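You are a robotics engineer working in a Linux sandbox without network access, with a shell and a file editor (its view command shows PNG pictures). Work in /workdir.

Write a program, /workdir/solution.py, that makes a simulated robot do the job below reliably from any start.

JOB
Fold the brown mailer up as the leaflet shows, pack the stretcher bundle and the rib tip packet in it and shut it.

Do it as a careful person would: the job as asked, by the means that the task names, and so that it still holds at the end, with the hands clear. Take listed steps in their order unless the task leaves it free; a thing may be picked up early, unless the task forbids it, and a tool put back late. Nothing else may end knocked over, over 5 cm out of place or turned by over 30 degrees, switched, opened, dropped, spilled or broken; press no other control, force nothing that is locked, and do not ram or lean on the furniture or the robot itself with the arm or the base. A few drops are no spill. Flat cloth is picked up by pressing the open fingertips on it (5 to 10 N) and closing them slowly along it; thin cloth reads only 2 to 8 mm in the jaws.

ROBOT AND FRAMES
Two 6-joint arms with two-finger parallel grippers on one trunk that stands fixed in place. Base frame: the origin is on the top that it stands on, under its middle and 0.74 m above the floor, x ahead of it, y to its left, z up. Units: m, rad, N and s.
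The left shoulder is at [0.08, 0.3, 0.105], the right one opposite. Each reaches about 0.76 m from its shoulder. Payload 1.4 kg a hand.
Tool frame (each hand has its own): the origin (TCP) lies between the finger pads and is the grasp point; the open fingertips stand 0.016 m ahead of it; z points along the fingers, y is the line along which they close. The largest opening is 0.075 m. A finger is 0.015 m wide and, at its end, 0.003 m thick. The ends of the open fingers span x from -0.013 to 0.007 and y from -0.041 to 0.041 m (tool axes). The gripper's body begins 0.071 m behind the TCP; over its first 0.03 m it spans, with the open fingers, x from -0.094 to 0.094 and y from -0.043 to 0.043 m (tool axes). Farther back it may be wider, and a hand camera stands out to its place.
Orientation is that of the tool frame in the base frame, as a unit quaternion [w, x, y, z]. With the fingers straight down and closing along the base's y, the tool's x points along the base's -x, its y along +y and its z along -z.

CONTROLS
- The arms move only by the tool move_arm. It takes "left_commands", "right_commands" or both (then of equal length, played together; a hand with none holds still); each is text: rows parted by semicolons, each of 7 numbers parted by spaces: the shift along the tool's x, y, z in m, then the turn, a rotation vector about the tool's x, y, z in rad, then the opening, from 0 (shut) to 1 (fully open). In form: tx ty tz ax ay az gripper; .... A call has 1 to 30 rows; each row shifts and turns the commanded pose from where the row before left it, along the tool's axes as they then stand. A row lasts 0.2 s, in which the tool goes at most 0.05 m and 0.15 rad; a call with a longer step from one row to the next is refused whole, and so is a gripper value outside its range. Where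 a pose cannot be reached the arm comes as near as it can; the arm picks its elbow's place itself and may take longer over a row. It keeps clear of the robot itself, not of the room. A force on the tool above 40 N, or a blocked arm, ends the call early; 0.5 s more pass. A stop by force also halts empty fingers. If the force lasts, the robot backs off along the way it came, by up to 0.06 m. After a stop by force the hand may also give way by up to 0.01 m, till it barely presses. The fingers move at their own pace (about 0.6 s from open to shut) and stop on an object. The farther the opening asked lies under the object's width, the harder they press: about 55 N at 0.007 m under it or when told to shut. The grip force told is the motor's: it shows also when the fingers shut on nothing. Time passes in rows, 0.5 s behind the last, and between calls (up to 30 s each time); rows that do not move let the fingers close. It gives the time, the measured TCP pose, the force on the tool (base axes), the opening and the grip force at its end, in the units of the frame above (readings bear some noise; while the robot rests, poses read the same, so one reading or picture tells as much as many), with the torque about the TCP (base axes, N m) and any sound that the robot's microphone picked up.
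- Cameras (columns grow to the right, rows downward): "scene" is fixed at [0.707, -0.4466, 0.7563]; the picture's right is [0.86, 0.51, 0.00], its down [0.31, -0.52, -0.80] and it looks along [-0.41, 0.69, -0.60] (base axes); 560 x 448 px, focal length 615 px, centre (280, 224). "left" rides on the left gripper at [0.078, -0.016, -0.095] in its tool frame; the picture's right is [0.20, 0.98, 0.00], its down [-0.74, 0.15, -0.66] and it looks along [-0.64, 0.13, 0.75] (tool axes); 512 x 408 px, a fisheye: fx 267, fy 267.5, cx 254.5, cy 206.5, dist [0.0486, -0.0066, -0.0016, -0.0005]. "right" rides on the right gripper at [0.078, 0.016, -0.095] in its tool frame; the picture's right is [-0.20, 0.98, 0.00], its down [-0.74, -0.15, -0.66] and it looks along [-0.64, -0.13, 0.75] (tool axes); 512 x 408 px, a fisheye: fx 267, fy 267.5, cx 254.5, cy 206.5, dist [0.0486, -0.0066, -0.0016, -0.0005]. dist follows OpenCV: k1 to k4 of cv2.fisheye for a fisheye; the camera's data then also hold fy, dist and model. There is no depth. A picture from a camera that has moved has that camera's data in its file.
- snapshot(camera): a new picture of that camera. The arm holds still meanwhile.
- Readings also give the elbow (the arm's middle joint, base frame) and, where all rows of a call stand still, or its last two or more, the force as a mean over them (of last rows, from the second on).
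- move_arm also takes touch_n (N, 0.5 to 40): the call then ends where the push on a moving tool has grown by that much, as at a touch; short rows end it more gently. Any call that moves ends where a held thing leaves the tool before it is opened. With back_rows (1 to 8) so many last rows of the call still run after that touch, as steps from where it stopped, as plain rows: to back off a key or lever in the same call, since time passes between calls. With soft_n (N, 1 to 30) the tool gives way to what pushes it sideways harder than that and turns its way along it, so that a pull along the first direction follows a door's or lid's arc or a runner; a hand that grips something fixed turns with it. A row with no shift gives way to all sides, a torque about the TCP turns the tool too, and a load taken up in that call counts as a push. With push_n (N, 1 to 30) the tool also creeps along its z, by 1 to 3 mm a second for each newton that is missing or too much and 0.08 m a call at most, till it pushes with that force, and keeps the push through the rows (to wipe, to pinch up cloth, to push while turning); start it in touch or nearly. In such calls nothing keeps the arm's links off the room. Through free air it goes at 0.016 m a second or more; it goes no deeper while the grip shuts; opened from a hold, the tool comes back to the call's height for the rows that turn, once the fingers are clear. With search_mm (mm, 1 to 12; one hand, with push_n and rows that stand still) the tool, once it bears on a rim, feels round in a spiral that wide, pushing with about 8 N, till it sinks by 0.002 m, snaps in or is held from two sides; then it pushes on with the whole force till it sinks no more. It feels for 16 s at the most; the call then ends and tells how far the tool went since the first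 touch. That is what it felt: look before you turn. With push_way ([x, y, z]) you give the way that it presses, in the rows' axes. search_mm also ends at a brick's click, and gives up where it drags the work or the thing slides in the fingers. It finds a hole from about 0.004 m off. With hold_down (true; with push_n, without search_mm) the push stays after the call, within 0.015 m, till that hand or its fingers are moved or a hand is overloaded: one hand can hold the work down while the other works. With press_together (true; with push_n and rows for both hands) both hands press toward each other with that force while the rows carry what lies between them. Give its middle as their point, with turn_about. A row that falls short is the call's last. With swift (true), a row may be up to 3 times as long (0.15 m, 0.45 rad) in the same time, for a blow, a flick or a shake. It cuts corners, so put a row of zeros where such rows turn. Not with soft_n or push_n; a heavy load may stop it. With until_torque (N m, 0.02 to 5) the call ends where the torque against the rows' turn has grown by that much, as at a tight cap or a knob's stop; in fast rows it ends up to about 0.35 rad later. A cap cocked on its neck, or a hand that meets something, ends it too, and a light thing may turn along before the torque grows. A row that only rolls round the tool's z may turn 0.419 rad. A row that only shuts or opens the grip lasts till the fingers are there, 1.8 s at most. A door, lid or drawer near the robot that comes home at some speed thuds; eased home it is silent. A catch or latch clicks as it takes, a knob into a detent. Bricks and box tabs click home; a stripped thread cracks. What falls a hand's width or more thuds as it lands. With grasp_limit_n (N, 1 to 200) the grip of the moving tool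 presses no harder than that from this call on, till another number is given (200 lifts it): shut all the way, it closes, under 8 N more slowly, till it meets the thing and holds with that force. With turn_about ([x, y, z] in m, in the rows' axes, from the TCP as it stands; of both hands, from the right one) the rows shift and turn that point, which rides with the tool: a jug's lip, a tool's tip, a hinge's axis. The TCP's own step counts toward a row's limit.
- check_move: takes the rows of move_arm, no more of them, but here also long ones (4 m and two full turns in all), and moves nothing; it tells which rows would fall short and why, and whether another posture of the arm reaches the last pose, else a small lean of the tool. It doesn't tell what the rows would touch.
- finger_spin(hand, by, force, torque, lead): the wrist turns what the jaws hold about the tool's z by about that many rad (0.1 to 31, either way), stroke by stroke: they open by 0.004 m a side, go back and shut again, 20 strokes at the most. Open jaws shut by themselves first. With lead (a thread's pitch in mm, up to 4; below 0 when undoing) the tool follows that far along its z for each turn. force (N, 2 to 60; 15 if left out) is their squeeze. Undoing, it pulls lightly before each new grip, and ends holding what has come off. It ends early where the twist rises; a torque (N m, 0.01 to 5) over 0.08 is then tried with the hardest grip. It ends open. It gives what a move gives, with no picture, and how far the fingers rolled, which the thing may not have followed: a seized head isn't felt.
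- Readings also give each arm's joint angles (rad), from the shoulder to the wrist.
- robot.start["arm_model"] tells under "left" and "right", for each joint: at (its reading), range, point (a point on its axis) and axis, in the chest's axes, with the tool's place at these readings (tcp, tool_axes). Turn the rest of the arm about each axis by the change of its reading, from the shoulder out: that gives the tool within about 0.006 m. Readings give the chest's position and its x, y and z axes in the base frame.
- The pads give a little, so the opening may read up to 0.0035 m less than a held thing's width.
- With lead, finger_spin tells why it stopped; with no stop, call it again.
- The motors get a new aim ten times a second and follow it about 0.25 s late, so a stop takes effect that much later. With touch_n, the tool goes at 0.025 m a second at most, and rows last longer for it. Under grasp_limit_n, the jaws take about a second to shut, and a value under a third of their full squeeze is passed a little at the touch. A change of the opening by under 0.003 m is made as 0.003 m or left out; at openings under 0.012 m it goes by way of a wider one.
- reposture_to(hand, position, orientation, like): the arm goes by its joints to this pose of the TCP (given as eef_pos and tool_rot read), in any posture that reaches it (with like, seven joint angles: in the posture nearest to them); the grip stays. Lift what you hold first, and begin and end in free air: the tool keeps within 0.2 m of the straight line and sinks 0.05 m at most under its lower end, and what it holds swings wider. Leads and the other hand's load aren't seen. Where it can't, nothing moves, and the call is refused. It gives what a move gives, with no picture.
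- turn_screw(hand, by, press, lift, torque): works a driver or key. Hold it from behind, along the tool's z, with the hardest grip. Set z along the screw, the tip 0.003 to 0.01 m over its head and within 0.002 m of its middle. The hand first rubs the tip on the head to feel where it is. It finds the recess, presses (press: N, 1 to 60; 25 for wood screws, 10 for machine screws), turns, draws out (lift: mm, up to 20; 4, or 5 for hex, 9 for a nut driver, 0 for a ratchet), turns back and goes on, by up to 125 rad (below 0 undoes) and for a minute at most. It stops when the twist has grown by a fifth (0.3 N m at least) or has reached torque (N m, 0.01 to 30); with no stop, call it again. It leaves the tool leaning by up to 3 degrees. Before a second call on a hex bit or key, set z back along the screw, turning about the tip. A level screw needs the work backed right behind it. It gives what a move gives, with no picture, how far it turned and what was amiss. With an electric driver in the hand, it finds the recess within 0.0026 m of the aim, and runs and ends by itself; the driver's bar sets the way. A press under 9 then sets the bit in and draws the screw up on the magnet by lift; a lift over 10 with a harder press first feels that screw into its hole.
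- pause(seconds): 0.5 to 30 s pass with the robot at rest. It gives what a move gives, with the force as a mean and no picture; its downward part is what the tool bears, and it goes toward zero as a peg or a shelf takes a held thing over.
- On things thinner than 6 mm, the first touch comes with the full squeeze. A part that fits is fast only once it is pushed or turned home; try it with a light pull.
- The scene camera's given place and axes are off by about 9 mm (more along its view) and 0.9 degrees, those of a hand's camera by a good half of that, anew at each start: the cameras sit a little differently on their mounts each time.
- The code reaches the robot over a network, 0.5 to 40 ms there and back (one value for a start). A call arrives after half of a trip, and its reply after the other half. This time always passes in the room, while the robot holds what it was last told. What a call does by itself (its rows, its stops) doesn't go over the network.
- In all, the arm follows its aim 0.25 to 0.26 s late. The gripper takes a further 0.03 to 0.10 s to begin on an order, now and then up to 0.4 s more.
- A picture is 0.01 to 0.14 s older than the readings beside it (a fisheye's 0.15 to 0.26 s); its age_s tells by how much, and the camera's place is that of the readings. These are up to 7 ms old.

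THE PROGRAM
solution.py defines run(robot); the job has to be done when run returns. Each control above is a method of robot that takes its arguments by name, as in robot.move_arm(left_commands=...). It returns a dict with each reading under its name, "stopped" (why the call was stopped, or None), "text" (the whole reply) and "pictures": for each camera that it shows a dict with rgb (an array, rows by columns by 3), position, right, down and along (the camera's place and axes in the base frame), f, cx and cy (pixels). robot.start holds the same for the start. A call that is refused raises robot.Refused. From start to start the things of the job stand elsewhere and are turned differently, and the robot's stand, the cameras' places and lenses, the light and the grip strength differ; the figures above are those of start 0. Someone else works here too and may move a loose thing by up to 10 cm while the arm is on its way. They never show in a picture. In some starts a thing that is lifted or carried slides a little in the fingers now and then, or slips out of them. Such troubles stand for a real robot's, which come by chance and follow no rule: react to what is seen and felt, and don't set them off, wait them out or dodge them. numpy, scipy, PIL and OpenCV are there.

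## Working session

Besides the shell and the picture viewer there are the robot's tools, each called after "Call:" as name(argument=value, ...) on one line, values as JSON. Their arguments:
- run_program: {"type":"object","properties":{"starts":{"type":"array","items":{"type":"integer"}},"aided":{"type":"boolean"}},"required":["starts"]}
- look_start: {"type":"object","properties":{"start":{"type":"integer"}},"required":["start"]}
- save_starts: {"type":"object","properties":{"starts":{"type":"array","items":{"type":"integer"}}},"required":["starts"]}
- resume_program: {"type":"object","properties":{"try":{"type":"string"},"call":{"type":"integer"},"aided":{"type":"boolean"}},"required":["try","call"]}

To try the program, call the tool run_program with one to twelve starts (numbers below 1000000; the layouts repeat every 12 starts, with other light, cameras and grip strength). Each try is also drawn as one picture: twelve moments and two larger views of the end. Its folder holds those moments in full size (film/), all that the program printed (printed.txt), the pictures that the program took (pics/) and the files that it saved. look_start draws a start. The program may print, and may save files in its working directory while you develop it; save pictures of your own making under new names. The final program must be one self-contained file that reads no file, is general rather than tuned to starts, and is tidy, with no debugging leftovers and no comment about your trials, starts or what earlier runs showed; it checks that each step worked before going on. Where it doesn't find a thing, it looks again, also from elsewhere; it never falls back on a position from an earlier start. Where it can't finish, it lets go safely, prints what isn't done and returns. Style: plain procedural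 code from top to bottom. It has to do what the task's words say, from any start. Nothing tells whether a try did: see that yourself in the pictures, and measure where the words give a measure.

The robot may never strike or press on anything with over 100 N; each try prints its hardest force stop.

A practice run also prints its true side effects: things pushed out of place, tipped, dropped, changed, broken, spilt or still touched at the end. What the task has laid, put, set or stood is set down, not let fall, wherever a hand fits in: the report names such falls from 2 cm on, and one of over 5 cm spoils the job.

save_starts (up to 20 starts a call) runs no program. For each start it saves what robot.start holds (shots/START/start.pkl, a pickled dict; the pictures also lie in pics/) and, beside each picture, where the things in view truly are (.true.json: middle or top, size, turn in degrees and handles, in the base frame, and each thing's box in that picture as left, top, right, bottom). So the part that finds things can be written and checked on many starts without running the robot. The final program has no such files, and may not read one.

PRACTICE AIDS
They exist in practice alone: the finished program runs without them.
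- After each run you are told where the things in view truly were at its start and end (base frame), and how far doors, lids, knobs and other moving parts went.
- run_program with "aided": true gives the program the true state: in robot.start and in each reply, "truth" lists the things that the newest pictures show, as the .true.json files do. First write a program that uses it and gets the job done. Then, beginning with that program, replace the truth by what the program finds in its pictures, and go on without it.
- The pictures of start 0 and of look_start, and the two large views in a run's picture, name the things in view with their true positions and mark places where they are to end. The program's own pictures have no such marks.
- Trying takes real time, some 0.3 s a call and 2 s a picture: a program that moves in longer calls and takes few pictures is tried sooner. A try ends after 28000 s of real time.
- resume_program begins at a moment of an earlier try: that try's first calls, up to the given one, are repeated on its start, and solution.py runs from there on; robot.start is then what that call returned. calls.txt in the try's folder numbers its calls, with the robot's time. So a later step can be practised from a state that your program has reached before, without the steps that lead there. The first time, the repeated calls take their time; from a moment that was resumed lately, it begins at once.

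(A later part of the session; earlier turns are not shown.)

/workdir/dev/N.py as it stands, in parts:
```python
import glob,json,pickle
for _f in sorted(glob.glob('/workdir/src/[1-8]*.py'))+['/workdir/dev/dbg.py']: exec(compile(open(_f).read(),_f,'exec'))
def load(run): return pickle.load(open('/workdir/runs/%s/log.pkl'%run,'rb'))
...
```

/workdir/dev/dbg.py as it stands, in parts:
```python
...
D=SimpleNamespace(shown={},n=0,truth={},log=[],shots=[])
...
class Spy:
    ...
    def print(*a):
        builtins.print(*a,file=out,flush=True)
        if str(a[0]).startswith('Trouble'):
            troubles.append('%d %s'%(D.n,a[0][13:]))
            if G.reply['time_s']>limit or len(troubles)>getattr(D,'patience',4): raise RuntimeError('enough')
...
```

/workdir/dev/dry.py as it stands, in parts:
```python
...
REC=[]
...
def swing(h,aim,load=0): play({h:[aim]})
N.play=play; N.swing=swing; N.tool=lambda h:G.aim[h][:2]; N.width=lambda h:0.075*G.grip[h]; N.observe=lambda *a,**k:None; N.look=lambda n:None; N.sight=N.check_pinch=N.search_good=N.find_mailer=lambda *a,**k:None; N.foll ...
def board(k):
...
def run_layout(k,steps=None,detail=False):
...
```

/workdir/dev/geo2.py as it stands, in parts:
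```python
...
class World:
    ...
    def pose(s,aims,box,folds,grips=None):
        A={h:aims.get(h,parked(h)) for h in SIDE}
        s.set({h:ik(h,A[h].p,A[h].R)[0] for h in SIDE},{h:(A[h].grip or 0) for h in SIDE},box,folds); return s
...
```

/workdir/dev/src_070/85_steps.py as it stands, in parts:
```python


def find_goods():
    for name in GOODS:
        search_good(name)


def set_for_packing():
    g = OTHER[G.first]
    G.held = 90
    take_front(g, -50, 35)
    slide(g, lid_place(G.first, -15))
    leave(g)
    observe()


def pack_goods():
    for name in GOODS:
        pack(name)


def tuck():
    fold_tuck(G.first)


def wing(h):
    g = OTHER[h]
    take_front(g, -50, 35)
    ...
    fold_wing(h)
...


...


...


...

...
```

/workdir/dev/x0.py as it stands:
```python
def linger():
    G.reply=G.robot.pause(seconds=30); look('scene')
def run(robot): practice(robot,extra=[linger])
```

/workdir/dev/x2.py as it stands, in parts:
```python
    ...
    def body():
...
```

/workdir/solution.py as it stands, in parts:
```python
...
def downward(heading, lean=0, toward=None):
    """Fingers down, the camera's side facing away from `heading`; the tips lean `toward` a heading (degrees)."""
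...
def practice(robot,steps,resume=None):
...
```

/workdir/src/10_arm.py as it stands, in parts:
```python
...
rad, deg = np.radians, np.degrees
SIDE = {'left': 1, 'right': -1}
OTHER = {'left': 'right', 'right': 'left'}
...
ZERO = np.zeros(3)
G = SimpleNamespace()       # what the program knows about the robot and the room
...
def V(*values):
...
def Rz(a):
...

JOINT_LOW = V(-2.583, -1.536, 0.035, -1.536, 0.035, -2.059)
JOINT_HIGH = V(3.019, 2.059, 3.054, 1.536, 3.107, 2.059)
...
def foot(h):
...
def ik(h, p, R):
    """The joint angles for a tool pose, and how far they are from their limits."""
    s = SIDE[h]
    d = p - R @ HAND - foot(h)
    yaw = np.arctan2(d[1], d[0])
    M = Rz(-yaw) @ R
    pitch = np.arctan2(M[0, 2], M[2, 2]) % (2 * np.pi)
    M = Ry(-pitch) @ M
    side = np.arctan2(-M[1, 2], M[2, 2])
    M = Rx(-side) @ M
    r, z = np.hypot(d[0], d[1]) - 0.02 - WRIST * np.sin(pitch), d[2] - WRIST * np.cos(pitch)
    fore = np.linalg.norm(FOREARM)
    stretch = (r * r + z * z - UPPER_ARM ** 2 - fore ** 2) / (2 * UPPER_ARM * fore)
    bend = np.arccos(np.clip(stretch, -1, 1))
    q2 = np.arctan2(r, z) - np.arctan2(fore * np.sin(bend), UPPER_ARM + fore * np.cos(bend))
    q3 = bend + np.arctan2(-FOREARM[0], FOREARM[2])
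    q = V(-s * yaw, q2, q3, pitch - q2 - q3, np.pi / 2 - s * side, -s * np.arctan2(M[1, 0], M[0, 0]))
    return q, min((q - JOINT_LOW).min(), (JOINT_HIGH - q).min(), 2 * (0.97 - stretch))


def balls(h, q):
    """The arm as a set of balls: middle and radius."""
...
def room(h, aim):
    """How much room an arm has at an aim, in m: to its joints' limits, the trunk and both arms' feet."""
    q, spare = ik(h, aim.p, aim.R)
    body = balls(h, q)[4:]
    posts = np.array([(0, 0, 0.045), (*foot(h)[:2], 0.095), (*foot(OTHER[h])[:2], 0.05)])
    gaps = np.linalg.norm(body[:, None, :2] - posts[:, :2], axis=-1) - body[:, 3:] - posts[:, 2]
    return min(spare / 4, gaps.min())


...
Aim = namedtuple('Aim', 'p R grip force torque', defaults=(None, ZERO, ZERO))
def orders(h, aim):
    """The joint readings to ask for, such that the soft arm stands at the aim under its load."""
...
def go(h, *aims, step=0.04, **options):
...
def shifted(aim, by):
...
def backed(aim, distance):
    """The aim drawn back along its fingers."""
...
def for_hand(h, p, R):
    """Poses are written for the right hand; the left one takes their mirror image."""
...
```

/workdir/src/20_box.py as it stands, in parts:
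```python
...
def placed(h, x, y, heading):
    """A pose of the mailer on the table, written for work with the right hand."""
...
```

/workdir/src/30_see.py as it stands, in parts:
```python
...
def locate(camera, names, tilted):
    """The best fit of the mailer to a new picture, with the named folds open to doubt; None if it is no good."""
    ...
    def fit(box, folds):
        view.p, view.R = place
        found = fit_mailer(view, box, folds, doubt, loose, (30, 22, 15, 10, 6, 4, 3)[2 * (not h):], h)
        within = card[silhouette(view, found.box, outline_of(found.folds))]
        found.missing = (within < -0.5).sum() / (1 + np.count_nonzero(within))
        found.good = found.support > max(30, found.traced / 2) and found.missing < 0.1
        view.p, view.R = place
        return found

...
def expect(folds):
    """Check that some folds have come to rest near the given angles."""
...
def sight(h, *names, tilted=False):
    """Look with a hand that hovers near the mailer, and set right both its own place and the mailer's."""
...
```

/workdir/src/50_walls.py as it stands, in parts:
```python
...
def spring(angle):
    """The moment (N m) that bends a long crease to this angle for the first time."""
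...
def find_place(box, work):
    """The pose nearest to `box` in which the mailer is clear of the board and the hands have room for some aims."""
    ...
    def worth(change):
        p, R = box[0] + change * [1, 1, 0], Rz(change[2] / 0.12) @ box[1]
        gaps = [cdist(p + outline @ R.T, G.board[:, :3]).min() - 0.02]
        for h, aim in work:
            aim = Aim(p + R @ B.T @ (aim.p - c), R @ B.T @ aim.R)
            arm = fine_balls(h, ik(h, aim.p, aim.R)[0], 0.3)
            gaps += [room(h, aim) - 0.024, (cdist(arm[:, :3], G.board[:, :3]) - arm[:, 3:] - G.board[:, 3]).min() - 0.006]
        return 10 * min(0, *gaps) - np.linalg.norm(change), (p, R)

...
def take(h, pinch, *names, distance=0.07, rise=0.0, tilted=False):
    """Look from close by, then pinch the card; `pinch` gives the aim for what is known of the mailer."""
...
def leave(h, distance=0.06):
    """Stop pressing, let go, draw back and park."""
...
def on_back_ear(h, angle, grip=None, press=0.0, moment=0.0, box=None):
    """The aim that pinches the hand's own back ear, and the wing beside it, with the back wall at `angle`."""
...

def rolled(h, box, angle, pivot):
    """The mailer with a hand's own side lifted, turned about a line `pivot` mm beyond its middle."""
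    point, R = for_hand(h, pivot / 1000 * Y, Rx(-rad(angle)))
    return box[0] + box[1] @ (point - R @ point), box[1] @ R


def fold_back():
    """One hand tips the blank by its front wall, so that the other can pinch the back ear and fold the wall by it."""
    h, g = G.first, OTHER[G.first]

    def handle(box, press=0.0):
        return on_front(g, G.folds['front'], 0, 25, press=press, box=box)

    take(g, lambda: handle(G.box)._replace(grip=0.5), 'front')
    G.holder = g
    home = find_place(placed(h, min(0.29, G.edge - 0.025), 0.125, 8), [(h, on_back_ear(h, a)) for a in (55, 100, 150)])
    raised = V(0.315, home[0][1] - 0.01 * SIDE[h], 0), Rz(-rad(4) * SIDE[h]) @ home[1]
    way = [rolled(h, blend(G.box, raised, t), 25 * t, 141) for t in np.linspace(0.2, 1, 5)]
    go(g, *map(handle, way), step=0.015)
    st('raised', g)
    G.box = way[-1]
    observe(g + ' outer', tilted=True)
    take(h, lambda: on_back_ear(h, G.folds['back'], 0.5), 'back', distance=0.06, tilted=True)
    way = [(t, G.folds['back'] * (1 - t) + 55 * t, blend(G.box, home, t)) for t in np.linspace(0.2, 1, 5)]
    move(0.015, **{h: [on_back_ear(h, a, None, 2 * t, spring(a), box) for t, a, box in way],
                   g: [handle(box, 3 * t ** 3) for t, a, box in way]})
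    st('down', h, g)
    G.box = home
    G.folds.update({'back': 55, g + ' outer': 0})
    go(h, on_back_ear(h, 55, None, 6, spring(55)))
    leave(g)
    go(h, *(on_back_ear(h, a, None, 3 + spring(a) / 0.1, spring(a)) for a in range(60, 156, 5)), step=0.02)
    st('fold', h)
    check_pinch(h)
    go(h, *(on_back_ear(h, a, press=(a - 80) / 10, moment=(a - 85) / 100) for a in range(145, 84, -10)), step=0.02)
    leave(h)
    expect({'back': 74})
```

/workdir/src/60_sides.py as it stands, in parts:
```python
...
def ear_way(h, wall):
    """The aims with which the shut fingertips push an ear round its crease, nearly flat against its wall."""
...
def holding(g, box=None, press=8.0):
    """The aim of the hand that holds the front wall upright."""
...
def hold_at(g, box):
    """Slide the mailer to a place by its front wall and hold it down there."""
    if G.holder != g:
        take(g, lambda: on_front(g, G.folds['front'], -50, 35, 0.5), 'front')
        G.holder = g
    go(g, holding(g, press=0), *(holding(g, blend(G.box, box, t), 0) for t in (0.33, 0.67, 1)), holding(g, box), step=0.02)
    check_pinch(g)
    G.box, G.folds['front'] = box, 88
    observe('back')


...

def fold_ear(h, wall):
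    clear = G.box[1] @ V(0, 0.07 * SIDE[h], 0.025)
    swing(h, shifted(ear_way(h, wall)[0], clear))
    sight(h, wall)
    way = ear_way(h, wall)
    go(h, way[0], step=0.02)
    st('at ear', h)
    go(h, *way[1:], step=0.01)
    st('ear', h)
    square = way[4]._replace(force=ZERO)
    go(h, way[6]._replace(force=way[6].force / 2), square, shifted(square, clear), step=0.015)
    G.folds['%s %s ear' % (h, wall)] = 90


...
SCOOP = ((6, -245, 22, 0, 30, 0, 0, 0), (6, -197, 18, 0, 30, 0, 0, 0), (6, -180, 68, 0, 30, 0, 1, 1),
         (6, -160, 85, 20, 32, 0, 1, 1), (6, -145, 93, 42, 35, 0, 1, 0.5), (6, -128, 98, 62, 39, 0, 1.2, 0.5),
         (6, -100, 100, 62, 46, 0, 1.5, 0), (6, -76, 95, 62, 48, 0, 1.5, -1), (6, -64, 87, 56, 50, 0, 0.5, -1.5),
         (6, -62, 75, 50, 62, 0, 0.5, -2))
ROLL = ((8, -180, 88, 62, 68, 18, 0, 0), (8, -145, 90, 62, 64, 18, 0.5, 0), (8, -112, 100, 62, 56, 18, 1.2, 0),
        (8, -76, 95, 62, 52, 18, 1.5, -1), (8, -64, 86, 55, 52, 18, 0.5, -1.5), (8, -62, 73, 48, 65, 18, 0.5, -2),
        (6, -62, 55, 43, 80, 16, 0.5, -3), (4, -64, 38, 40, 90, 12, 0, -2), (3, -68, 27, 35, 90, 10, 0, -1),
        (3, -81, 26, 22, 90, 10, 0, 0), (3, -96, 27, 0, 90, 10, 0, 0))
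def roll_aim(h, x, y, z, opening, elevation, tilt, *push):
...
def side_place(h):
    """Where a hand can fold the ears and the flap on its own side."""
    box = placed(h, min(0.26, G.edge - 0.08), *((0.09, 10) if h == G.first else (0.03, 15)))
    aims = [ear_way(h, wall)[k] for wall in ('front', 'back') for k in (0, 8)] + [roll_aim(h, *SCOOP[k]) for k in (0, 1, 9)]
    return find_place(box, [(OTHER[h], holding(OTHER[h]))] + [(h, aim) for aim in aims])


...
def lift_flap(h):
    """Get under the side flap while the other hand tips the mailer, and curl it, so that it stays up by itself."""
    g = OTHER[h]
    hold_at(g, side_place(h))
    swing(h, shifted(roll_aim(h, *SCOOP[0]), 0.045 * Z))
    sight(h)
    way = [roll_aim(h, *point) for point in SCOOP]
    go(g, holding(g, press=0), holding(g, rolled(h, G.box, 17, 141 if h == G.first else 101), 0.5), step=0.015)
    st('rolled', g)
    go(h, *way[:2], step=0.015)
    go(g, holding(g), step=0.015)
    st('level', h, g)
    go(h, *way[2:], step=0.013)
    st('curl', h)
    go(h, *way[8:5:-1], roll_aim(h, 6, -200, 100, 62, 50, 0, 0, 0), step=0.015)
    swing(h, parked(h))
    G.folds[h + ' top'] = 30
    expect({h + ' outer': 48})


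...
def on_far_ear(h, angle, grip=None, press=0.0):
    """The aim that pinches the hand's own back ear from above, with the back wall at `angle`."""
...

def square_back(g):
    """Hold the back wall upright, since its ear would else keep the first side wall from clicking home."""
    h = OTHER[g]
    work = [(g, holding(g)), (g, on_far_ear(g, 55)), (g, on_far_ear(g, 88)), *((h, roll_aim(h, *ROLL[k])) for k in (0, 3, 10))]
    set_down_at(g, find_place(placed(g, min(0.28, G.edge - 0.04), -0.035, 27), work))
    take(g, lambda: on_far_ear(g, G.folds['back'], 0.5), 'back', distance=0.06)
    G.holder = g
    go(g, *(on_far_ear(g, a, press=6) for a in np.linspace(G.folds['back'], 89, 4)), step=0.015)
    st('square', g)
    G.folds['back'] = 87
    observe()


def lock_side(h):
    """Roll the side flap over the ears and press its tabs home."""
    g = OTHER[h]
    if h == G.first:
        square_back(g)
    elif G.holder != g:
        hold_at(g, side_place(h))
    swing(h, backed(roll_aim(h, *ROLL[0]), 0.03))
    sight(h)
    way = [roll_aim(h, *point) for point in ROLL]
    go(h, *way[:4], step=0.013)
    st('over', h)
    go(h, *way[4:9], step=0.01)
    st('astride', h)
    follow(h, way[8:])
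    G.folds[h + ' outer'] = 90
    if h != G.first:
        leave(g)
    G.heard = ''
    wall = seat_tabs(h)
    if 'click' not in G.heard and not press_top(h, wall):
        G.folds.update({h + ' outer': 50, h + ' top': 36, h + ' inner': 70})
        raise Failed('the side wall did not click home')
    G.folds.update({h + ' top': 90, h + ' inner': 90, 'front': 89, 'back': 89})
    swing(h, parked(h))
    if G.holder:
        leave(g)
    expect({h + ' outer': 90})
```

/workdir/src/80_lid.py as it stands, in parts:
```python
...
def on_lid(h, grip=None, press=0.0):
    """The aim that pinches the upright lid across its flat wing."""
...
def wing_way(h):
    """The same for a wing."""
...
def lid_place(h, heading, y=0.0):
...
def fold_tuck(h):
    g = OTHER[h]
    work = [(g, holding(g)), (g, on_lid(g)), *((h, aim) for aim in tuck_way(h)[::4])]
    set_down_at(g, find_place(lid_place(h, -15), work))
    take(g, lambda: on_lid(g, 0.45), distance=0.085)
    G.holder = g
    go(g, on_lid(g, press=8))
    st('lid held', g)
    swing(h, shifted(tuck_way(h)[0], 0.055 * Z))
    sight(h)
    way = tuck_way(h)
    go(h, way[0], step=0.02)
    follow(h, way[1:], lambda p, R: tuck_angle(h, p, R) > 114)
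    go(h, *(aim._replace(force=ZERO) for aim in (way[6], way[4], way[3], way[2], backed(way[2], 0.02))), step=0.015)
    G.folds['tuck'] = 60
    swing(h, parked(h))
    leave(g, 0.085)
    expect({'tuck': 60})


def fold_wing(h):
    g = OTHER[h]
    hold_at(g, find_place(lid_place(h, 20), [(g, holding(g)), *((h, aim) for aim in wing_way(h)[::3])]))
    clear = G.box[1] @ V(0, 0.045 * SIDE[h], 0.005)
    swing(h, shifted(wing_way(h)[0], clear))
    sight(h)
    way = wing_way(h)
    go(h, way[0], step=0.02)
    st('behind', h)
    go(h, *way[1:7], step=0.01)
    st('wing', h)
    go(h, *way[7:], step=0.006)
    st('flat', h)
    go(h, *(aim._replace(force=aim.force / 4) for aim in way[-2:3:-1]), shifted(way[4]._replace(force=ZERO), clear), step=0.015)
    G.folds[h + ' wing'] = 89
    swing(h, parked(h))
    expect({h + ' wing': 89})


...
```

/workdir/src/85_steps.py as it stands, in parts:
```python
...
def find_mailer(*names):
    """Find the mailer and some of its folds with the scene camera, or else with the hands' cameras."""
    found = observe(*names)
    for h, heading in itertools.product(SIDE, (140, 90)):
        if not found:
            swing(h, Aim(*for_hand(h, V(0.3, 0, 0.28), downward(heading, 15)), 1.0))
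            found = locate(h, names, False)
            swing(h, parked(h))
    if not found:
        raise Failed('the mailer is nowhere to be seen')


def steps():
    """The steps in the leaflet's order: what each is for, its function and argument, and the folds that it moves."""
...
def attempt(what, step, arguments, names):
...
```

```bash
cd /workdir; python3 - <<'E'
s=open('src/60_sides.py').read()
s=s.replace('''    if G.holder != g:
        take(g, lambda: on_front''','''    if G.holder == OTHER[g]:
        leave(G.holder)
    if not G.holder:
        take(g, lambda: on_front''')
open('src/60_sides.py','w').write(s)
E
cd dev; cat > v10.py <<'E'
import dry
from dry import *
for k in map(int,sys.argv[1:]):
    run_layout(k); print('layout',k)
    last=None
    for tag,fn,hands,aims,grips,box,folds in REC:
        for h in hands:
            if room(h,aims[h])<0.012 and (tag,fn,h)!=last:
                last=tag,fn,h
                q,spare=ik(h,*aims[h][:2]); body=balls(h,q)[4:]
                posts = np.array([(0, 0, 0.045), (*foot(h)[:2], 0.095), (*foot(OTHER[h])[:2], 0.05)])
                gaps = np.linalg.norm(body[:, None, :2] - posts[:, :2], axis=-1) - body[:, 3:] - posts[:, 2]
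                i,j=np.unravel_index(gaps.argmin(),gaps.shape); m=np.minimum(q-JOINT_LOW,JOINT_HIGH-q)
                print(' ',tag,fn,h,'joint %d spare %.2f'%(m.argmin()+1,spare),'post',j,'ball',i,'gap %.0f'%(1000*gaps.min()),'z %.2f'%body[i,2])
E
python3 v10.py 0 5 1 10
```

```text
layout 0
  the back wall swing right joint 6 spare 0.07 post 1 ball 0 gap -46 z 0.21
  the back wall take right joint 6 spare 0.07 post 1 ball 0 gap -46 z 0.21
  the back wall set_grip right joint 6 spare 0.11 post 1 ball 0 gap 5 z 0.19
  the back wall run_layout right joint 6 spare 0.16 post 1 ball 0 gap 5 z 0.19
  the left side wall swing left joint 4 spare -0.09 post 1 ball 6 gap 131 z 0.23
  the left side wall lock_side left joint 4 spare -0.05 post 1 ball 6 gap 128 z 0.23
  the left side wall seat_tabs left joint 4 spare 0.04 post 1 ball 6 gap 165 z 0.22
layout 5
  the back wall swing right joint 6 spare 0.08 post 1 ball 0 gap -38 z 0.21
  the back wall take right joint 6 spare 0.08 post 1 ball 0 gap -38 z 0.21
  the back wall run_layout right joint 3 spare 0.28 post 1 ball 0 gap 12 z 0.19
  the right flap lift_flap left joint 3 spare 0.52 post 1 ball 0 gap 12 z 0.27
  the right side wall swing left joint 4 spare 0.46 post 1 ball 6 gap 6 z 0.19
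  the right side wall take left joint 4 spare 0.46 post 1 ball 6 gap 6 z 0.19
  the left flap lift_flap right joint 3 spare 0.44 post 1 ball 0 gap 9 z 0.25
  the left side wall swing left joint 4 spare 0.00 post 1 ball 6 gap 89 z 0.23
  the left side wall lock_side left joint 4 spare 0.05 post 1 ball 6 gap 86 z 0.23
  the rib tip packet run_layout left joint 4 spare 0.27 post 1 ball 6 gap 10 z 0.22
layout 1
  the back wall swing left joint 6 spare -0.03 post 1 ball 0 gap -26 z 0.21
  the back wall take left joint 6 spare -0.03 post 1 ball 0 gap -26 z 0.21
  the back wall set_grip left joint 6 spare 0.04 post 1 ball 0 gap 19 z 0.19
  the back wall run_layout left joint 3 spare 0.28 post 1 ball 0 gap 12 z 0.19
  the back wall fold_back left joint 4 spare 0.03 post 1 ball 6 gap 207 z 0.05
  the left side wall swing right joint 4 spare 0.48 post 1 ball 6 gap -3 z 0.19
  the left side wall take right joint 4 spare 0.48 post 1 ball 6 gap -3 z 0.19
  the left side wall swing left joint 4 spare 0.29 post 1 ball 6 gap 5 z 0.23
  the left side wall lock_side left joint 4 spare 0.34 post 1 ball 6 gap 9 z 0.23
  the right flap swing right joint 4 spare -0.02 post 1 ball 6 gap 58 z 0.13
  the right flap lift_flap right joint 4 spare 0.03 post 1 ball 6 gap 58 z 0.11
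  the right side wall swing right joint 4 spare -0.03 post 1 ball 6 gap 65 z 0.23
  the right side wall lock_side right joint 4 spare 0.01 post 1 ball 6 gap 61 z 0.23
  the tuck flap swing right joint 4 spare -0.05 post 1 ball 5 gap 37 z 0.22
  the tuck flap take right joint 4 spare -0.05 post 1 ball 5 gap 37 z 0.22
  the tuck flap leave right joint 4 spare -0.05 post 1 ball 5 gap 37 z 0.22
  the right wing swing right joint 4 spare -0.00 post 1 ball 5 gap 35 z 0.17
  the right wing fold_wing right joint 4 spare 0.03 post 1 ball 5 gap 30 z 0.17
  the left wing swing left joint 4 spare -0.01 post 1 ball 5 gap 109 z 0.17
  the left wing fold_wing left joint 4 spare 0.03 post 1 ball 5 gap 104 z 0.17
layout 10
  the back wall swing left joint 3 spare 0.43 post 0 ball 1 gap -36 z 0.24
  the back wall take left joint 3 spare 0.43 post 0 ball 1 gap -36 z 0.24
  the back wall set_grip left joint 6 spare 0.47 post 0 ball 2 gap -5 z 0.16
  the back wall run_layout left joint 6 spare 0.52 post 0 ball 2 gap -7 z 0.16
  the left ears swing left joint 4 spare -0.02 post 1 ball 9 gap 181 z 0.06
  the left ears fold_ear left joint 4 spare 0.02 post 1 ball 9 gap 184 z 0.06
  the left flap swing left joint 4 spare -0.03 post 1 ball 6 gap 184 z 0.13
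  the left flap lift_flap right joint 3 spare 0.49 post 1 ball 0 gap 7 z 0.27
  the left flap lift_flap left joint 4 spare 0.02 post 1 ball 6 gap 184 z 0.11
  the left flap lift_flap right joint 3 spare 0.47 post 1 ball 0 gap 0 z 0.27
  the right side wall swing right joint 4 spare -0.04 post 1 ball 6 gap 94 z 0.23
  the right side wall lock_side right joint 4 spare 0.01 post 1 ball 6 gap 91 z 0.23
```

```bash
cd /workdir; python3 - <<'E'
s=open('src/10_arm.py').read()
s=s.replace('''    """The joint angles for a tool pose, and how far they are from their limits."""''','''    """The joint angles for a tool pose."""''')
s=s.replace('''    q = V(-s * yaw, q2, q3, pitch - q2 - q3, np.pi / 2 - s * side, -s * np.arctan2(M[1, 0], M[0, 0]))
    return q, min((q - JOINT_LOW).min(), (JOINT_HIGH - q).min(), 2 * (0.97 - stretch))
''','''    return V(-s * yaw, q2, q3, pitch - q2 - q3, np.pi / 2 - s * side, -s * np.arctan2(M[1, 0], M[0, 0]))
''')
s=s.replace("JOINT_LOW = V(-2.583, -1.536, 0.035,","JOINT_LOW = V(-2.583, -1.536, 0.48,")
s=s.replace('''    q, spare = ik(h, aim.p, aim.R)
    body = balls(h, q)[4:]
''','''    q = orders(h, aim)
    body = balls(h, q)[4:]
''')
s=s.replace('''    return min(spare / 4, gaps.min())''','''    gaps[0, 1] = 1          # the wrist can't get at its own foot
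    return min((q - JOINT_LOW).min() / 4, (JOINT_HIGH - q).min() / 4, gaps.min())''')
open('src/10_arm.py','w').write(s)
import re,glob
for f in glob.glob('src/*.py')+['dev/dry.py','dev/dbg.py']:
    s=open(f).read()
    s2=re.sub(r'(\bik\((?:[^()]|\([^()]*\))*\))\[0\]',r'\1',s)
    if s2!=s: open(f,'w').write(s2)
s=open('src/50_walls.py').read()
s=s.replace('''            aim = Aim(p + R @ B.T @ (aim.p - c), R @ B.T @ aim.R)
''','''            aim = Aim(p + R @ B.T @ (aim.p - c), R @ B.T @ aim.R, None, R @ B.T @ aim.force, R @ B.T @ aim.torque)
''').replace("room(h, aim) - 0.024","room(h, aim) - 0.012")
s=s.replace('''    home = find_place(placed(h, min(0.29, G.edge - 0.025), 0.125, 8), [(h, on_back_ear(h, a)) for a in (55, 100, 150)])
    raised = V(0.315, home[0][1] - 0.01 * SIDE[h], 0), Rz(-rad(4) * SIDE[h]) @ home[1]
''','''    home = find_place(placed(h, min(0.29, G.edge - 0.025), 0.125, 8), [(h, aim) for aim in back_way(h)[::6]])
    pinch = on_back_ear(h, 0, box=rolled(h, G.box, 22, 141))
    raised = find_place(placed(h, 0.315, 0.135, 12), [(h, pinch), (h, backed(pinch, 0.05))])
''').replace("'back', distance=0.06, tilted=True","'back', distance=0.05, tilted=True")
s=s.replace("    go(h, *(on_back_ear(h, a, None, 3 + spring(a) / 0.1, spring(a)) for a in range(60, 156, 5)), step=0.02)","    go(h, *back_way(h), step=0.02)")
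s=s.replace('''def rolled(''','''def back_way(h):
    return [on_back_ear(h, a, None, 3 + spring(a) / 0.1, spring(a)) for a in range(60, 156, 5)]


def rolled(''')
s=s.replace("for aim in back_way(h)[::6]]","for aim in back_way(h)[1::6]]")
open('src/50_walls.py','w').write(s)
s=open('src/60_sides.py').read()
s=s.replace('''    aims = [ear_way(h, wall)[k] for wall in ('front', 'back') for k in (0, 8)] + [roll_aim(h, *SCOOP[k]) for k in (0, 1, 9)]
''','''    aims = [beside(h, ear_way(h, wall)[k], out, out / 3) for wall in ('front', 'back') for k, out in ((0, 70), (4, 0), (8, 0))]
    aims += [beside(h, roll_aim(h, *SCOOP[k]), 0, up) for k, up in ((0, 45), (0, 0), (9, 0))]
''')
s=s.replace('''def fold_ear(h, wall):
    clear = G.box[1] @ V(0, 0.07 * SIDE[h], 0.025)
    swing(h, shifted(ear_way(h, wall)[0], clear))
''','''def beside(h, aim, out, up):
    """An aim shifted out to the hand's own side of the mailer, and up (mm)."""
    return shifted(aim, G.box[1] @ V(0, out * SIDE[h], up) / 1000)


def fold_ear(h, wall):
    swing(h, beside(h, ear_way(h, wall)[0], 70, 24))
''').replace("shifted(square, clear), step","beside(h, square, 70, 24), step")
s=s.replace("swing(h, shifted(roll_aim(h, *SCOOP[0]), 0.045 * Z))","swing(h, beside(h, roll_aim(h, *SCOOP[0]), 0, 45))")
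s=s.replace('''    h = OTHER[g]
    work = [(g, holding(g)), (g, on_far_ear(g, 55)), (g, on_far_ear(g, 88)), *((h, roll_aim(h, *ROLL[k])) for k in (0, 3, 10))]
''','''    work = [(g, holding(g)), (g, backed(on_far_ear(g, 55), 0.06)), (g, on_far_ear(g, 88)), *rolling_work(OTHER[g])]
''')
s=s.replace('''def square_back(g):''','''def rolling_work(h):
    aims = [roll_aim(h, *ROLL[k]) for k in (0, 3, 6, 10)]
    return [(h, aim) for aim in (backed(aims[0], 0.03), *aims, aims[3]._replace(force=-30 * Z))]


def square_back(g):''')
s=s.replace('''    elif G.holder != g:
        hold_at(g, side_place(h))
''','''    else:
        hold_at(g, find_place(side_place(h), [(g, holding(g)), *rolling_work(h)]))
''')
open('src/60_sides.py','w').write(s)
s=open('src/80_lid.py').read()
s=s.replace("(g, on_lid(g)), *(","(g, on_lid(g)), (g, backed(on_lid(g), 0.085)), *(")
s=s.replace('''    hold_at(g, find_place(lid_place(h, 20), [(g, holding(g)), *((h, aim) for aim in wing_way(h)[::3])]))
    clear = G.box[1] @ V(0, 0.045 * SIDE[h], 0.005)
    swing(h, shifted(wing_way(h)[0], clear))
''','''    work = [(g, holding(g)), (h, beside(h, wing_way(h)[0], 45, 5)), *((h, aim) for aim in wing_way(h)[::3])]
    hold_at(g, find_place(lid_place(h, 20), work))
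    swing(h, beside(h, wing_way(h)[0], 45, 5))
''').replace("shifted(way[4]._replace(force=ZERO), clear)","beside(h, way[4]._replace(force=ZERO), 45, 5)")
open('src/80_lid.py','w').write(s)
s=open('dev/dry.py').read()
s=s.replace("PL.append('%s %s'%(D.tag[4:],a[1:]))","PL.append('%s %d,%d,%d:%d'%(D.tag[4:],*a[1][:2],a[2],a[3]))")
open('dev/dry.py','w').write(s)
E
grep -n "ik(" src/*.py | grep '\[0\]'; cd dev; (python3 dry.py 11 1 10 5 > /tmp/a.txt 2>&1 & python3 dry.py 11 0 2 11 > /tmp/b.txt 2>&1; wait; cat /tmp/a.txt /tmp/b.txt)
```

```text
layout 1 edge 0.295 
   the back wall: hand-board 5(l:fold_back)
   the left side wall: room 10(r:leave)
   the right flap: room -5(r:lift_flap)
   the right side wall: room 11(r:lock_side)
   the tuck flap: room -12(r:leave)
   the right wing: room 8(r:swing) 
   places: ['front wall 0,-20,0:-21', 'back wall 0,0,-10:-20', 'left ears 10,-60,-10:-66', 'left flap 10,-60,-10:-66', 'left side wall 10,-70,5:-71', 'right ears 10,-60,-5:-74', 'right flap 10,-60,-5:-74', 'right side wall 10,-60,-5:-74', 'right side wall 10,0,-10:-34', 'rib tip packet 0,-30,0:-30', 'stretcher bundle 0,-30,0:-30', 'tuck flap 10,-20,-5:-86', 'right wing 10,-20,-5:-90', 'left wing 0,-40,0:-40']
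layout 10 edge 0.345 
   the back wall: hand-board 5(l:fold_back)
   the left ears: room 5(l:fold_ear) 
   places: ['back wall 0,-40,10:-45', 'left ears 10,-40,-10:-46', 'left flap 10,-40,-10:-46', 'right ears 0,-40,-5:-41', 'right flap 0,-40,-5:-41', 'right side wall 0,-40,-5:-41', 'right side wall 0,0,-10:-20', 'rib tip packet 0,-10,0:-10', 'stretcher bundle 0,-10,0:-10', 'tuck flap 0,-10,0:-10', 'right wing 0,-10,-5:-14', 'left wing 0,-20,0:-20']
layout 5 edge 0.308 
   the rib tip packet: room 3(l:run_layout) 
   places: ['right side wall 10,10,-5:-17', 'left side wall 0,0,5:-10']
layout 0 edge 0.39  
   places: ['left side wall 0,0,10:-22']
layout 2 edge 0.34 
   the rib tip packet: room 10(l:run_layout) 
   places: ['left side wall 0,0,10:-20']
layout 11 edge 0.338  
   places: ['left side wall 0,0,10:-20']
```

```bash
cd /workdir; sed -i 's/found.missing < 0.1$/found.missing < 0.2/' src/30_see.py; grep -n "missing <" src/30_see.py; echo "D.patience=2" >> dev/x0.py; dev/mk dev/x0.py; cd dev; python3 - <<'E'
from N import *
G.offset={h:np.zeros(6) for h in SIDE}
for hd in (140,90): print(room('right',Aim(V(0.3,0,0.28),downward(hd,15))))
for z in (0.2,0.24,0.28):
  for x in (0.25,0.3):
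    print(z,x,[(hd,l,round(1000*room('right',Aim(V(x,0,z),downward(hd,l,tw))))) for hd,l,tw in ((140,15,140),(90,15,90),(140,30,110),(90,30,110),(200,30,110))])
E
python3 -m pyflakes ../solution.py 2>/dev/null | head
```

```text
281:        found.good = found.support > max(30, found.traced / 2) and found.missing < 0.2
-0.16174901104464867
-0.11646766165347733
0.2 0.25 [(140, 15, -38), (90, 15, 18), (140, 30, 61), (90, 30, 47), (200, 30, -126)]
0.2 0.3 [(140, 15, -68), (90, 15, -3), (140, 30, 40), (90, 30, 19), (200, 30, -160)]
0.24 0.25 [(140, 15, -101), (90, 15, -38), (140, 30, 17), (90, 30, -1), (200, 30, -126)]
0.24 0.3 [(140, 15, -149), (90, 15, -89), (140, 30, -8), (90, 30, -41), (200, 30, -160)]
0.28 0.25 [(140, 15, -165), (90, 15, -123), (140, 30, -36), (90, 30, -71), (200, 30, -126)]
0.28 0.3 [(140, 15, -162), (90, 15, -116), (140, 30, -79), (90, 30, -112), (200, 30, -160)]
```

```bash
cd /workdir; python3 - <<'E'
s=open('src/85_steps.py').read()
s=s.replace('''    for h, heading in itertools.product(SIDE, (140, 90)):
        if not found:
            swing(h, Aim(*for_hand(h, V(0.3, 0, 0.28), downward(heading, 15)), 1.0))
''','''    for (x, heading), h in itertools.product(((0.3, 100), (0.38, 120)), SIDE):
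        if not found:
            swing(h, shifted(Aim(*for_hand(h, V(x, -0.3, 0.14), downward(heading, 25)), 1.0), G.box[0] * Y))
''')
open('src/85_steps.py','w').write(s)
E
dev/mk dev/x0.py; cd dev; python3 - <<'E'
from N import *
G.offset={h:np.zeros(6) for h in SIDE}
for x,hd in ((0.3, 100), (0.38, 120)): print([round(1000*room('right',Aim(V(x,y,0.14),downward(hd,25)))) for y in (-.5,-.4,-.3,-.2,-.1)])
E
```

```text
[-121, -55, 4, 49, 86]
[-167, -111, -40, -10, 8]
```

Call:
run_program(starts=[24,25,26,27,28,29,30,31,32,33,34,35], aided=true)

```text
start 24: the program ran to its end; ended at 680 s after 291 calls; force stops 0; side effects: none; picture: runs/073_start24/film.png
truly, at the start (base frame, m): brown mailer middle [0.257, 0.204, 0.002], turned 52.0 degrees; stretcher bundle middle [0.125, 0.55, 0.018], turned -177.0 degrees; brown mailer inside top [0.254, 0.206, 0.003], turned 52.0 degrees; rib tip packet middle [0.268, 0.552, 0.019], turned 94.0 degrees; brown mailer right front ear middle [0.398, 0.248, 0.002], turned to -0.0 degrees (shut 90.0, open 0.0); brown mailer right wall top middle [0.36, 0.336, 0.002], turned to 0.0 degrees (shut 90.0, open 0.0); brown mailer right outer wall middle [0.338, 0.308, 0.002], turned to -0.0 degrees (shut 90.0, open 0.0); brown mailer right inner wall middle [0.381, 0.363, 0.002], turned to 0.0 degrees (shut 90.0, open 0.0); brown mailer right back ear middle [0.265, 0.351, 0.002], turned to 0.0 degrees (shut 90.0, open 0.0); brown mailer front wall middle [0.324, 0.151, 0.002], turned to 0.0 degrees (shut 90.0, open 0.0); brown mailer back wall middle [0.189, 0.256, 0.002], turned to -0.0 degrees (shut 90.0, open 0.0); brown mailer right lid wing middle [0.193, 0.397, 0.002], turned to 0.0 degrees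 (shut 90.0, open 0.0); brown mailer lid middle [0.123, 0.308, 0.002], turned to -0.0 degrees (shut 90.0, open 0.0); brown mailer left front ear middle [0.249, 0.056, 0.002], turned to -0.0 degrees (shut 90.0, open 0.0); brown mailer left outer wall middle [0.175, 0.099, 0.002], turned to -0.0 degrees (shut 90.0, open 0.0); brown mailer left back ear middle [0.116, 0.16, 0.002], turned to 0.0 degrees (shut 90.0, open 0.0)
truly, at the end (base frame, m): brown mailer middle [0.265, -0.041, 0.002], turned 80.0 degrees; stretcher bundle middle [0.125, 0.55, 0.018], turned -177.0 degrees; brown mailer inside top [0.262, -0.04, 0.003], turned 80.0 degrees; rib tip packet middle [0.268, 0.552, 0.019], turned 94.0 degrees; brown mailer right wall top middle [0.282, 0.055, 0.065], turned to 90.1 degrees (shut 90.0, open 0.0); brown mailer right lid wing middle [0.229, 0.08, 0.117], turned to -0.6 degrees (shut 90.0, open 0.0); brown mailer right inner wall middle [0.281, 0.052, 0.034], turned to 89.2 degrees (shut 90.0, open 0.0); brown mailer right outer wall middle [0.282, 0.059, 0.033], turned to 89.6 degrees (shut 90.0, open 0.0); brown mailer lid middle [0.21, -0.031, 0.117], turned to -0.9 degrees (shut 90.0, open 0.0); brown mailer front wall middle [0.319, -0.05, 0.033], turned to 89.3 degrees (shut 90.0, open 0.0); brown mailer back wall middle [0.212, -0.032, 0.033], turned to 89.3 degrees (shut 90.0, open 0.0); brown mailer tuck flap middle [0.207, -0.031, 0.197], turned to -0.2 degrees (shut 90.0, open 0.0); brown mailer left wall top middle [0.249, -0.137, 0.065], turned to 81.1 degrees (shut 90.0, open 0.0); brown mailer left inner wall middle [0.25, -0.133, 0.035], turned to 98.1 degrees (shut 90.0, open 0.0); brown mailer left front ear middle [0.279, -0.142,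 0.032], turned to 89.5 degrees (shut 90.0, open 0.0); brown mailer left back ear middle [0.219, -0.132, 0.032], turned to 89.5 degrees (shut 90.0, open 0.0)
truly, parts that move: brown mailer right front ear turns from 90 (shut) to 0 (open) degrees: -0 at the start, -27 to 172 on the way, 89.5 at the end; brown mailer right wall top turns from 90 (shut) to 0 (open) degrees: 0 at the start, 0 to 99.4 on the way, 90.1 at the end; brown mailer right outer wall turns from 90 (shut) to 0 (open) degrees: -0 at the start, -0.8 to 90.4 on the way, 89.6 at the end; brown mailer right inner wall turns from 90 (shut) to 0 (open) degrees: 0 at the start, 0 to 111.3 on the way, 89.2 at the end; brown mailer right back ear turns from 90 (shut) to 0 (open) degrees: 0 at the start, -2.8 to 172 on the way, 89.5 at the end; brown mailer front wall turns from 90 (shut) to 0 (open) degrees: 0 at the start, -2.4 to 147.6 on the way, 89.3 at the end; brown mailer back wall turns from 90 (shut) to 0 (open) degrees: -0 at the start, -0.5 to 143.6 on the way, 89.3 at the end; brown mailer right lid wing turns from 90 (shut) to 0 (open) degrees: 0 at the start, -0.8 to 1.3 on the way, -0.6 at the end
FAILED in the left side wall: RuntimeError('enough') 291 ['225 the left side wall: the side wall did not click home.', '258 the left side wall: the side wall did not click home.', '291 the left side wall: the side wall did not click home.']

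start 25: the program ran to its end; ended at 734 s after 361 calls; force stops 0; side effects: none; picture: runs/073_start25/film.png
truly, at the start (base frame, m): brown mailer middle [0.209, -0.174, 0.002], turned 92.0 degrees; stretcher bundle middle [0.059, 0.146, 0.018], turned -179.0 degrees; brown mailer inside top [0.205, -0.174, 0.003], turned 92.0 degrees; rib tip packet middle [0.202, 0.144, 0.019], turned 92.0 degrees; brown mailer left front ear middle [0.298, -0.292, 0.002], turned to -0.0 degrees (shut 90.0, open 0.0); brown mailer front wall middle [0.294, -0.171, 0.002], turned to -0.0 degrees (shut 90.0, open 0.0); brown mailer left outer wall middle [0.214, -0.306, 0.002], turned to -0.0 degrees (shut 90.0, open 0.0); brown mailer left wall top middle [0.215, -0.341, 0.002], turned to 0.0 degrees (shut 90.0, open 0.0); brown mailer left inner wall middle [0.216, -0.375, 0.002], turned to 0.0 degrees (shut 90.0, open 0.0); brown mailer left back ear middle [0.129, -0.298, 0.002], turned to 0.0 degrees (shut 90.0, open 0.0); brown mailer right front ear middle [0.289, -0.05, 0.002], turned to -0.0 degrees (shut 90.0, open 0.0); brown mailer back wall middle [0.124, -0.177, 0.002], turned to -0.0 degrees (shut 90.0, open 0.0); brown mailer right outer wall middle [0.205, -0.041, 0.002], turned to -0.0 degrees (shut 90.0, open 0.0); goods board middle [0.104, 0.146, 0.005], turned 89.0 degrees; brown mailer right inner wall middle [0.202, 0.028, 0.002], turned to 0.0 degrees (shut 90.0, open 0.0); brown mailer left lid wing middle [0.044, -0.292, 0.002], turned to 0.0 degrees (shut 90.0, open 0.0)
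truly, at the end (base frame, m): brown mailer middle [0.262, -0.146, 0.002], turned 129.0 degrees; stretcher bundle middle [0.059, 0.146, 0.018], turned -179.0 degrees; brown mailer inside top [0.259, -0.149, 0.003], turned 129.0 degrees; rib tip packet middle [0.202, 0.144, 0.019], turned 92.0 degrees; brown mailer left lid wing middle [0.201, -0.341, 0.002], turned to 0.1 degrees (shut 90.0, open 0.0); brown mailer left back ear middle [0.273, -0.293, 0.002], turned to 0.1 degrees (shut 90.0, open 0.0); brown mailer left inner wall middle [0.389, -0.302, 0.002], turned to -0.0 degrees (shut 90.0, open 0.0); brown mailer left wall top middle [0.367, -0.276, 0.002], turned to -0.0 degrees (shut 90.0, open 0.0); brown mailer tuck flap middle [0.068, -0.304, 0.002], turned to -0.0 degrees (shut 90.0, open 0.0); brown mailer lid middle [0.13, -0.253, 0.002], turned to 0.0 degrees (shut 90.0, open 0.0); brown mailer left outer wall middle [0.345, -0.249, 0.002], turned to 0.1 degrees (shut 90.0, open 0.0); brown mailer back wall middle [0.195, -0.2, 0.002], turned to 0.0 degrees (shut 90.0, open 0.0); brown mailer left front ear middle [0.403, -0.187, 0.002], turned to 0.0 degrees (shut 90.0, open 0.0); goods board middle [0.104, 0.146, 0.005], turned 89.0 degrees; brown mailer right lid wing middle [0.059, -0.166, 0.002], turned to 0.0 degrees (shut 90.0, open 0.0)
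truly, parts that move: brown mailer left front ear turns from 90 (shut) to 0 (open) degrees: -0 at the start, -0 to -0 on the way, 0 at the end; brown mailer front wall turns from 90 (shut) to 0 (open) degrees: -0 at the start, -0.1 to -0 on the way, -0 at the end; brown mailer left outer wall turns from 90 (shut) to 0 (open) degrees: -0 at the start, -0 to 0.1 on the way, 0.1 at the end; brown mailer left wall top turns from 90 (shut) to 0 (open) degrees: 0 at the start, 0 to 0 on the way, -0 at the end; brown mailer left inner wall turns from 90 (shut) to 0 (open) degrees: 0 at the start, 0 to 0 on the way, -0 at the end; brown mailer left back ear turns from 90 (shut) to 0 (open) degrees: 0 at the start, 0 to 0.1 on the way, 0.1 at the end; brown mailer right front ear turns from 90 (shut) to 0 (open) degrees: -0 at the start, -0.1 to -0 on the way, -0 at the end; brown mailer back wall turns from 90 (shut) to 0 (open) degrees: -0 at the start, -0 to -0 on the way, 0 at the end
FAILED in the front wall: RuntimeError('enough') 361 ['163 the front wall: the blank could not be brought to the edge of the table.', '262 the front wall: the blank could not be brought to the edge of the table.', '361 the front wall: the blank could not be brought to the edge of the table.']

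start 26: the program ran to its end; ended at 729 s after 297 calls; force stops 0; side effects: none; picture: runs/073_start26/film.png
truly, at the start (base frame, m): brown mailer middle [0.21, 0.158, 0.002], turned 59.0 degrees; stretcher bundle middle [0.123, 0.602, 0.018], turned 104.0 degrees; brown mailer inside top [0.206, 0.161, 0.003], turned 59.0 degrees; rib tip packet middle [0.154, 0.462, 0.019], turned 15.0 degrees; brown mailer right inner wall middle [0.314, 0.331, 0.002], turned to 0.0 degrees (shut 90.0, open 0.0); brown mailer right front ear middle [0.344, 0.219, 0.002], turned to -0.0 degrees (shut 90.0, open 0.0); brown mailer right wall top middle [0.296, 0.302, 0.002], turned to 0.0 degrees (shut 90.0, open 0.0); brown mailer right outer wall middle [0.278, 0.272, 0.002], turned to -0.0 degrees (shut 90.0, open 0.0); brown mailer right back ear middle [0.2, 0.306, 0.002], turned to 0.0 degrees (shut 90.0, open 0.0); brown mailer front wall middle [0.283, 0.114, 0.002], turned to 0.0 degrees (shut 90.0, open 0.0); brown mailer back wall middle [0.136, 0.203, 0.002], turned to -0.0 degrees (shut 90.0, open 0.0); brown mailer right lid wing middle [0.123, 0.343, 0.002], turned to 0.0 degrees (shut 90.0, open 0.0); brown mailer left front ear middle [0.219, 0.011, 0.002], turned to -0.0 degrees (shut 90.0, open 0.0); brown mailer lid middle [0.065, 0.246, 0.002], turned to -0.0 degrees (shut 90.0, open 0.0); brown mailer left outer wall middle [0.141, 0.045, 0.002], turned to -0.0 degrees (shut 90.0, open 0.0); goods board middle [0.133, 0.558, 0.005], turned 12.0 degrees
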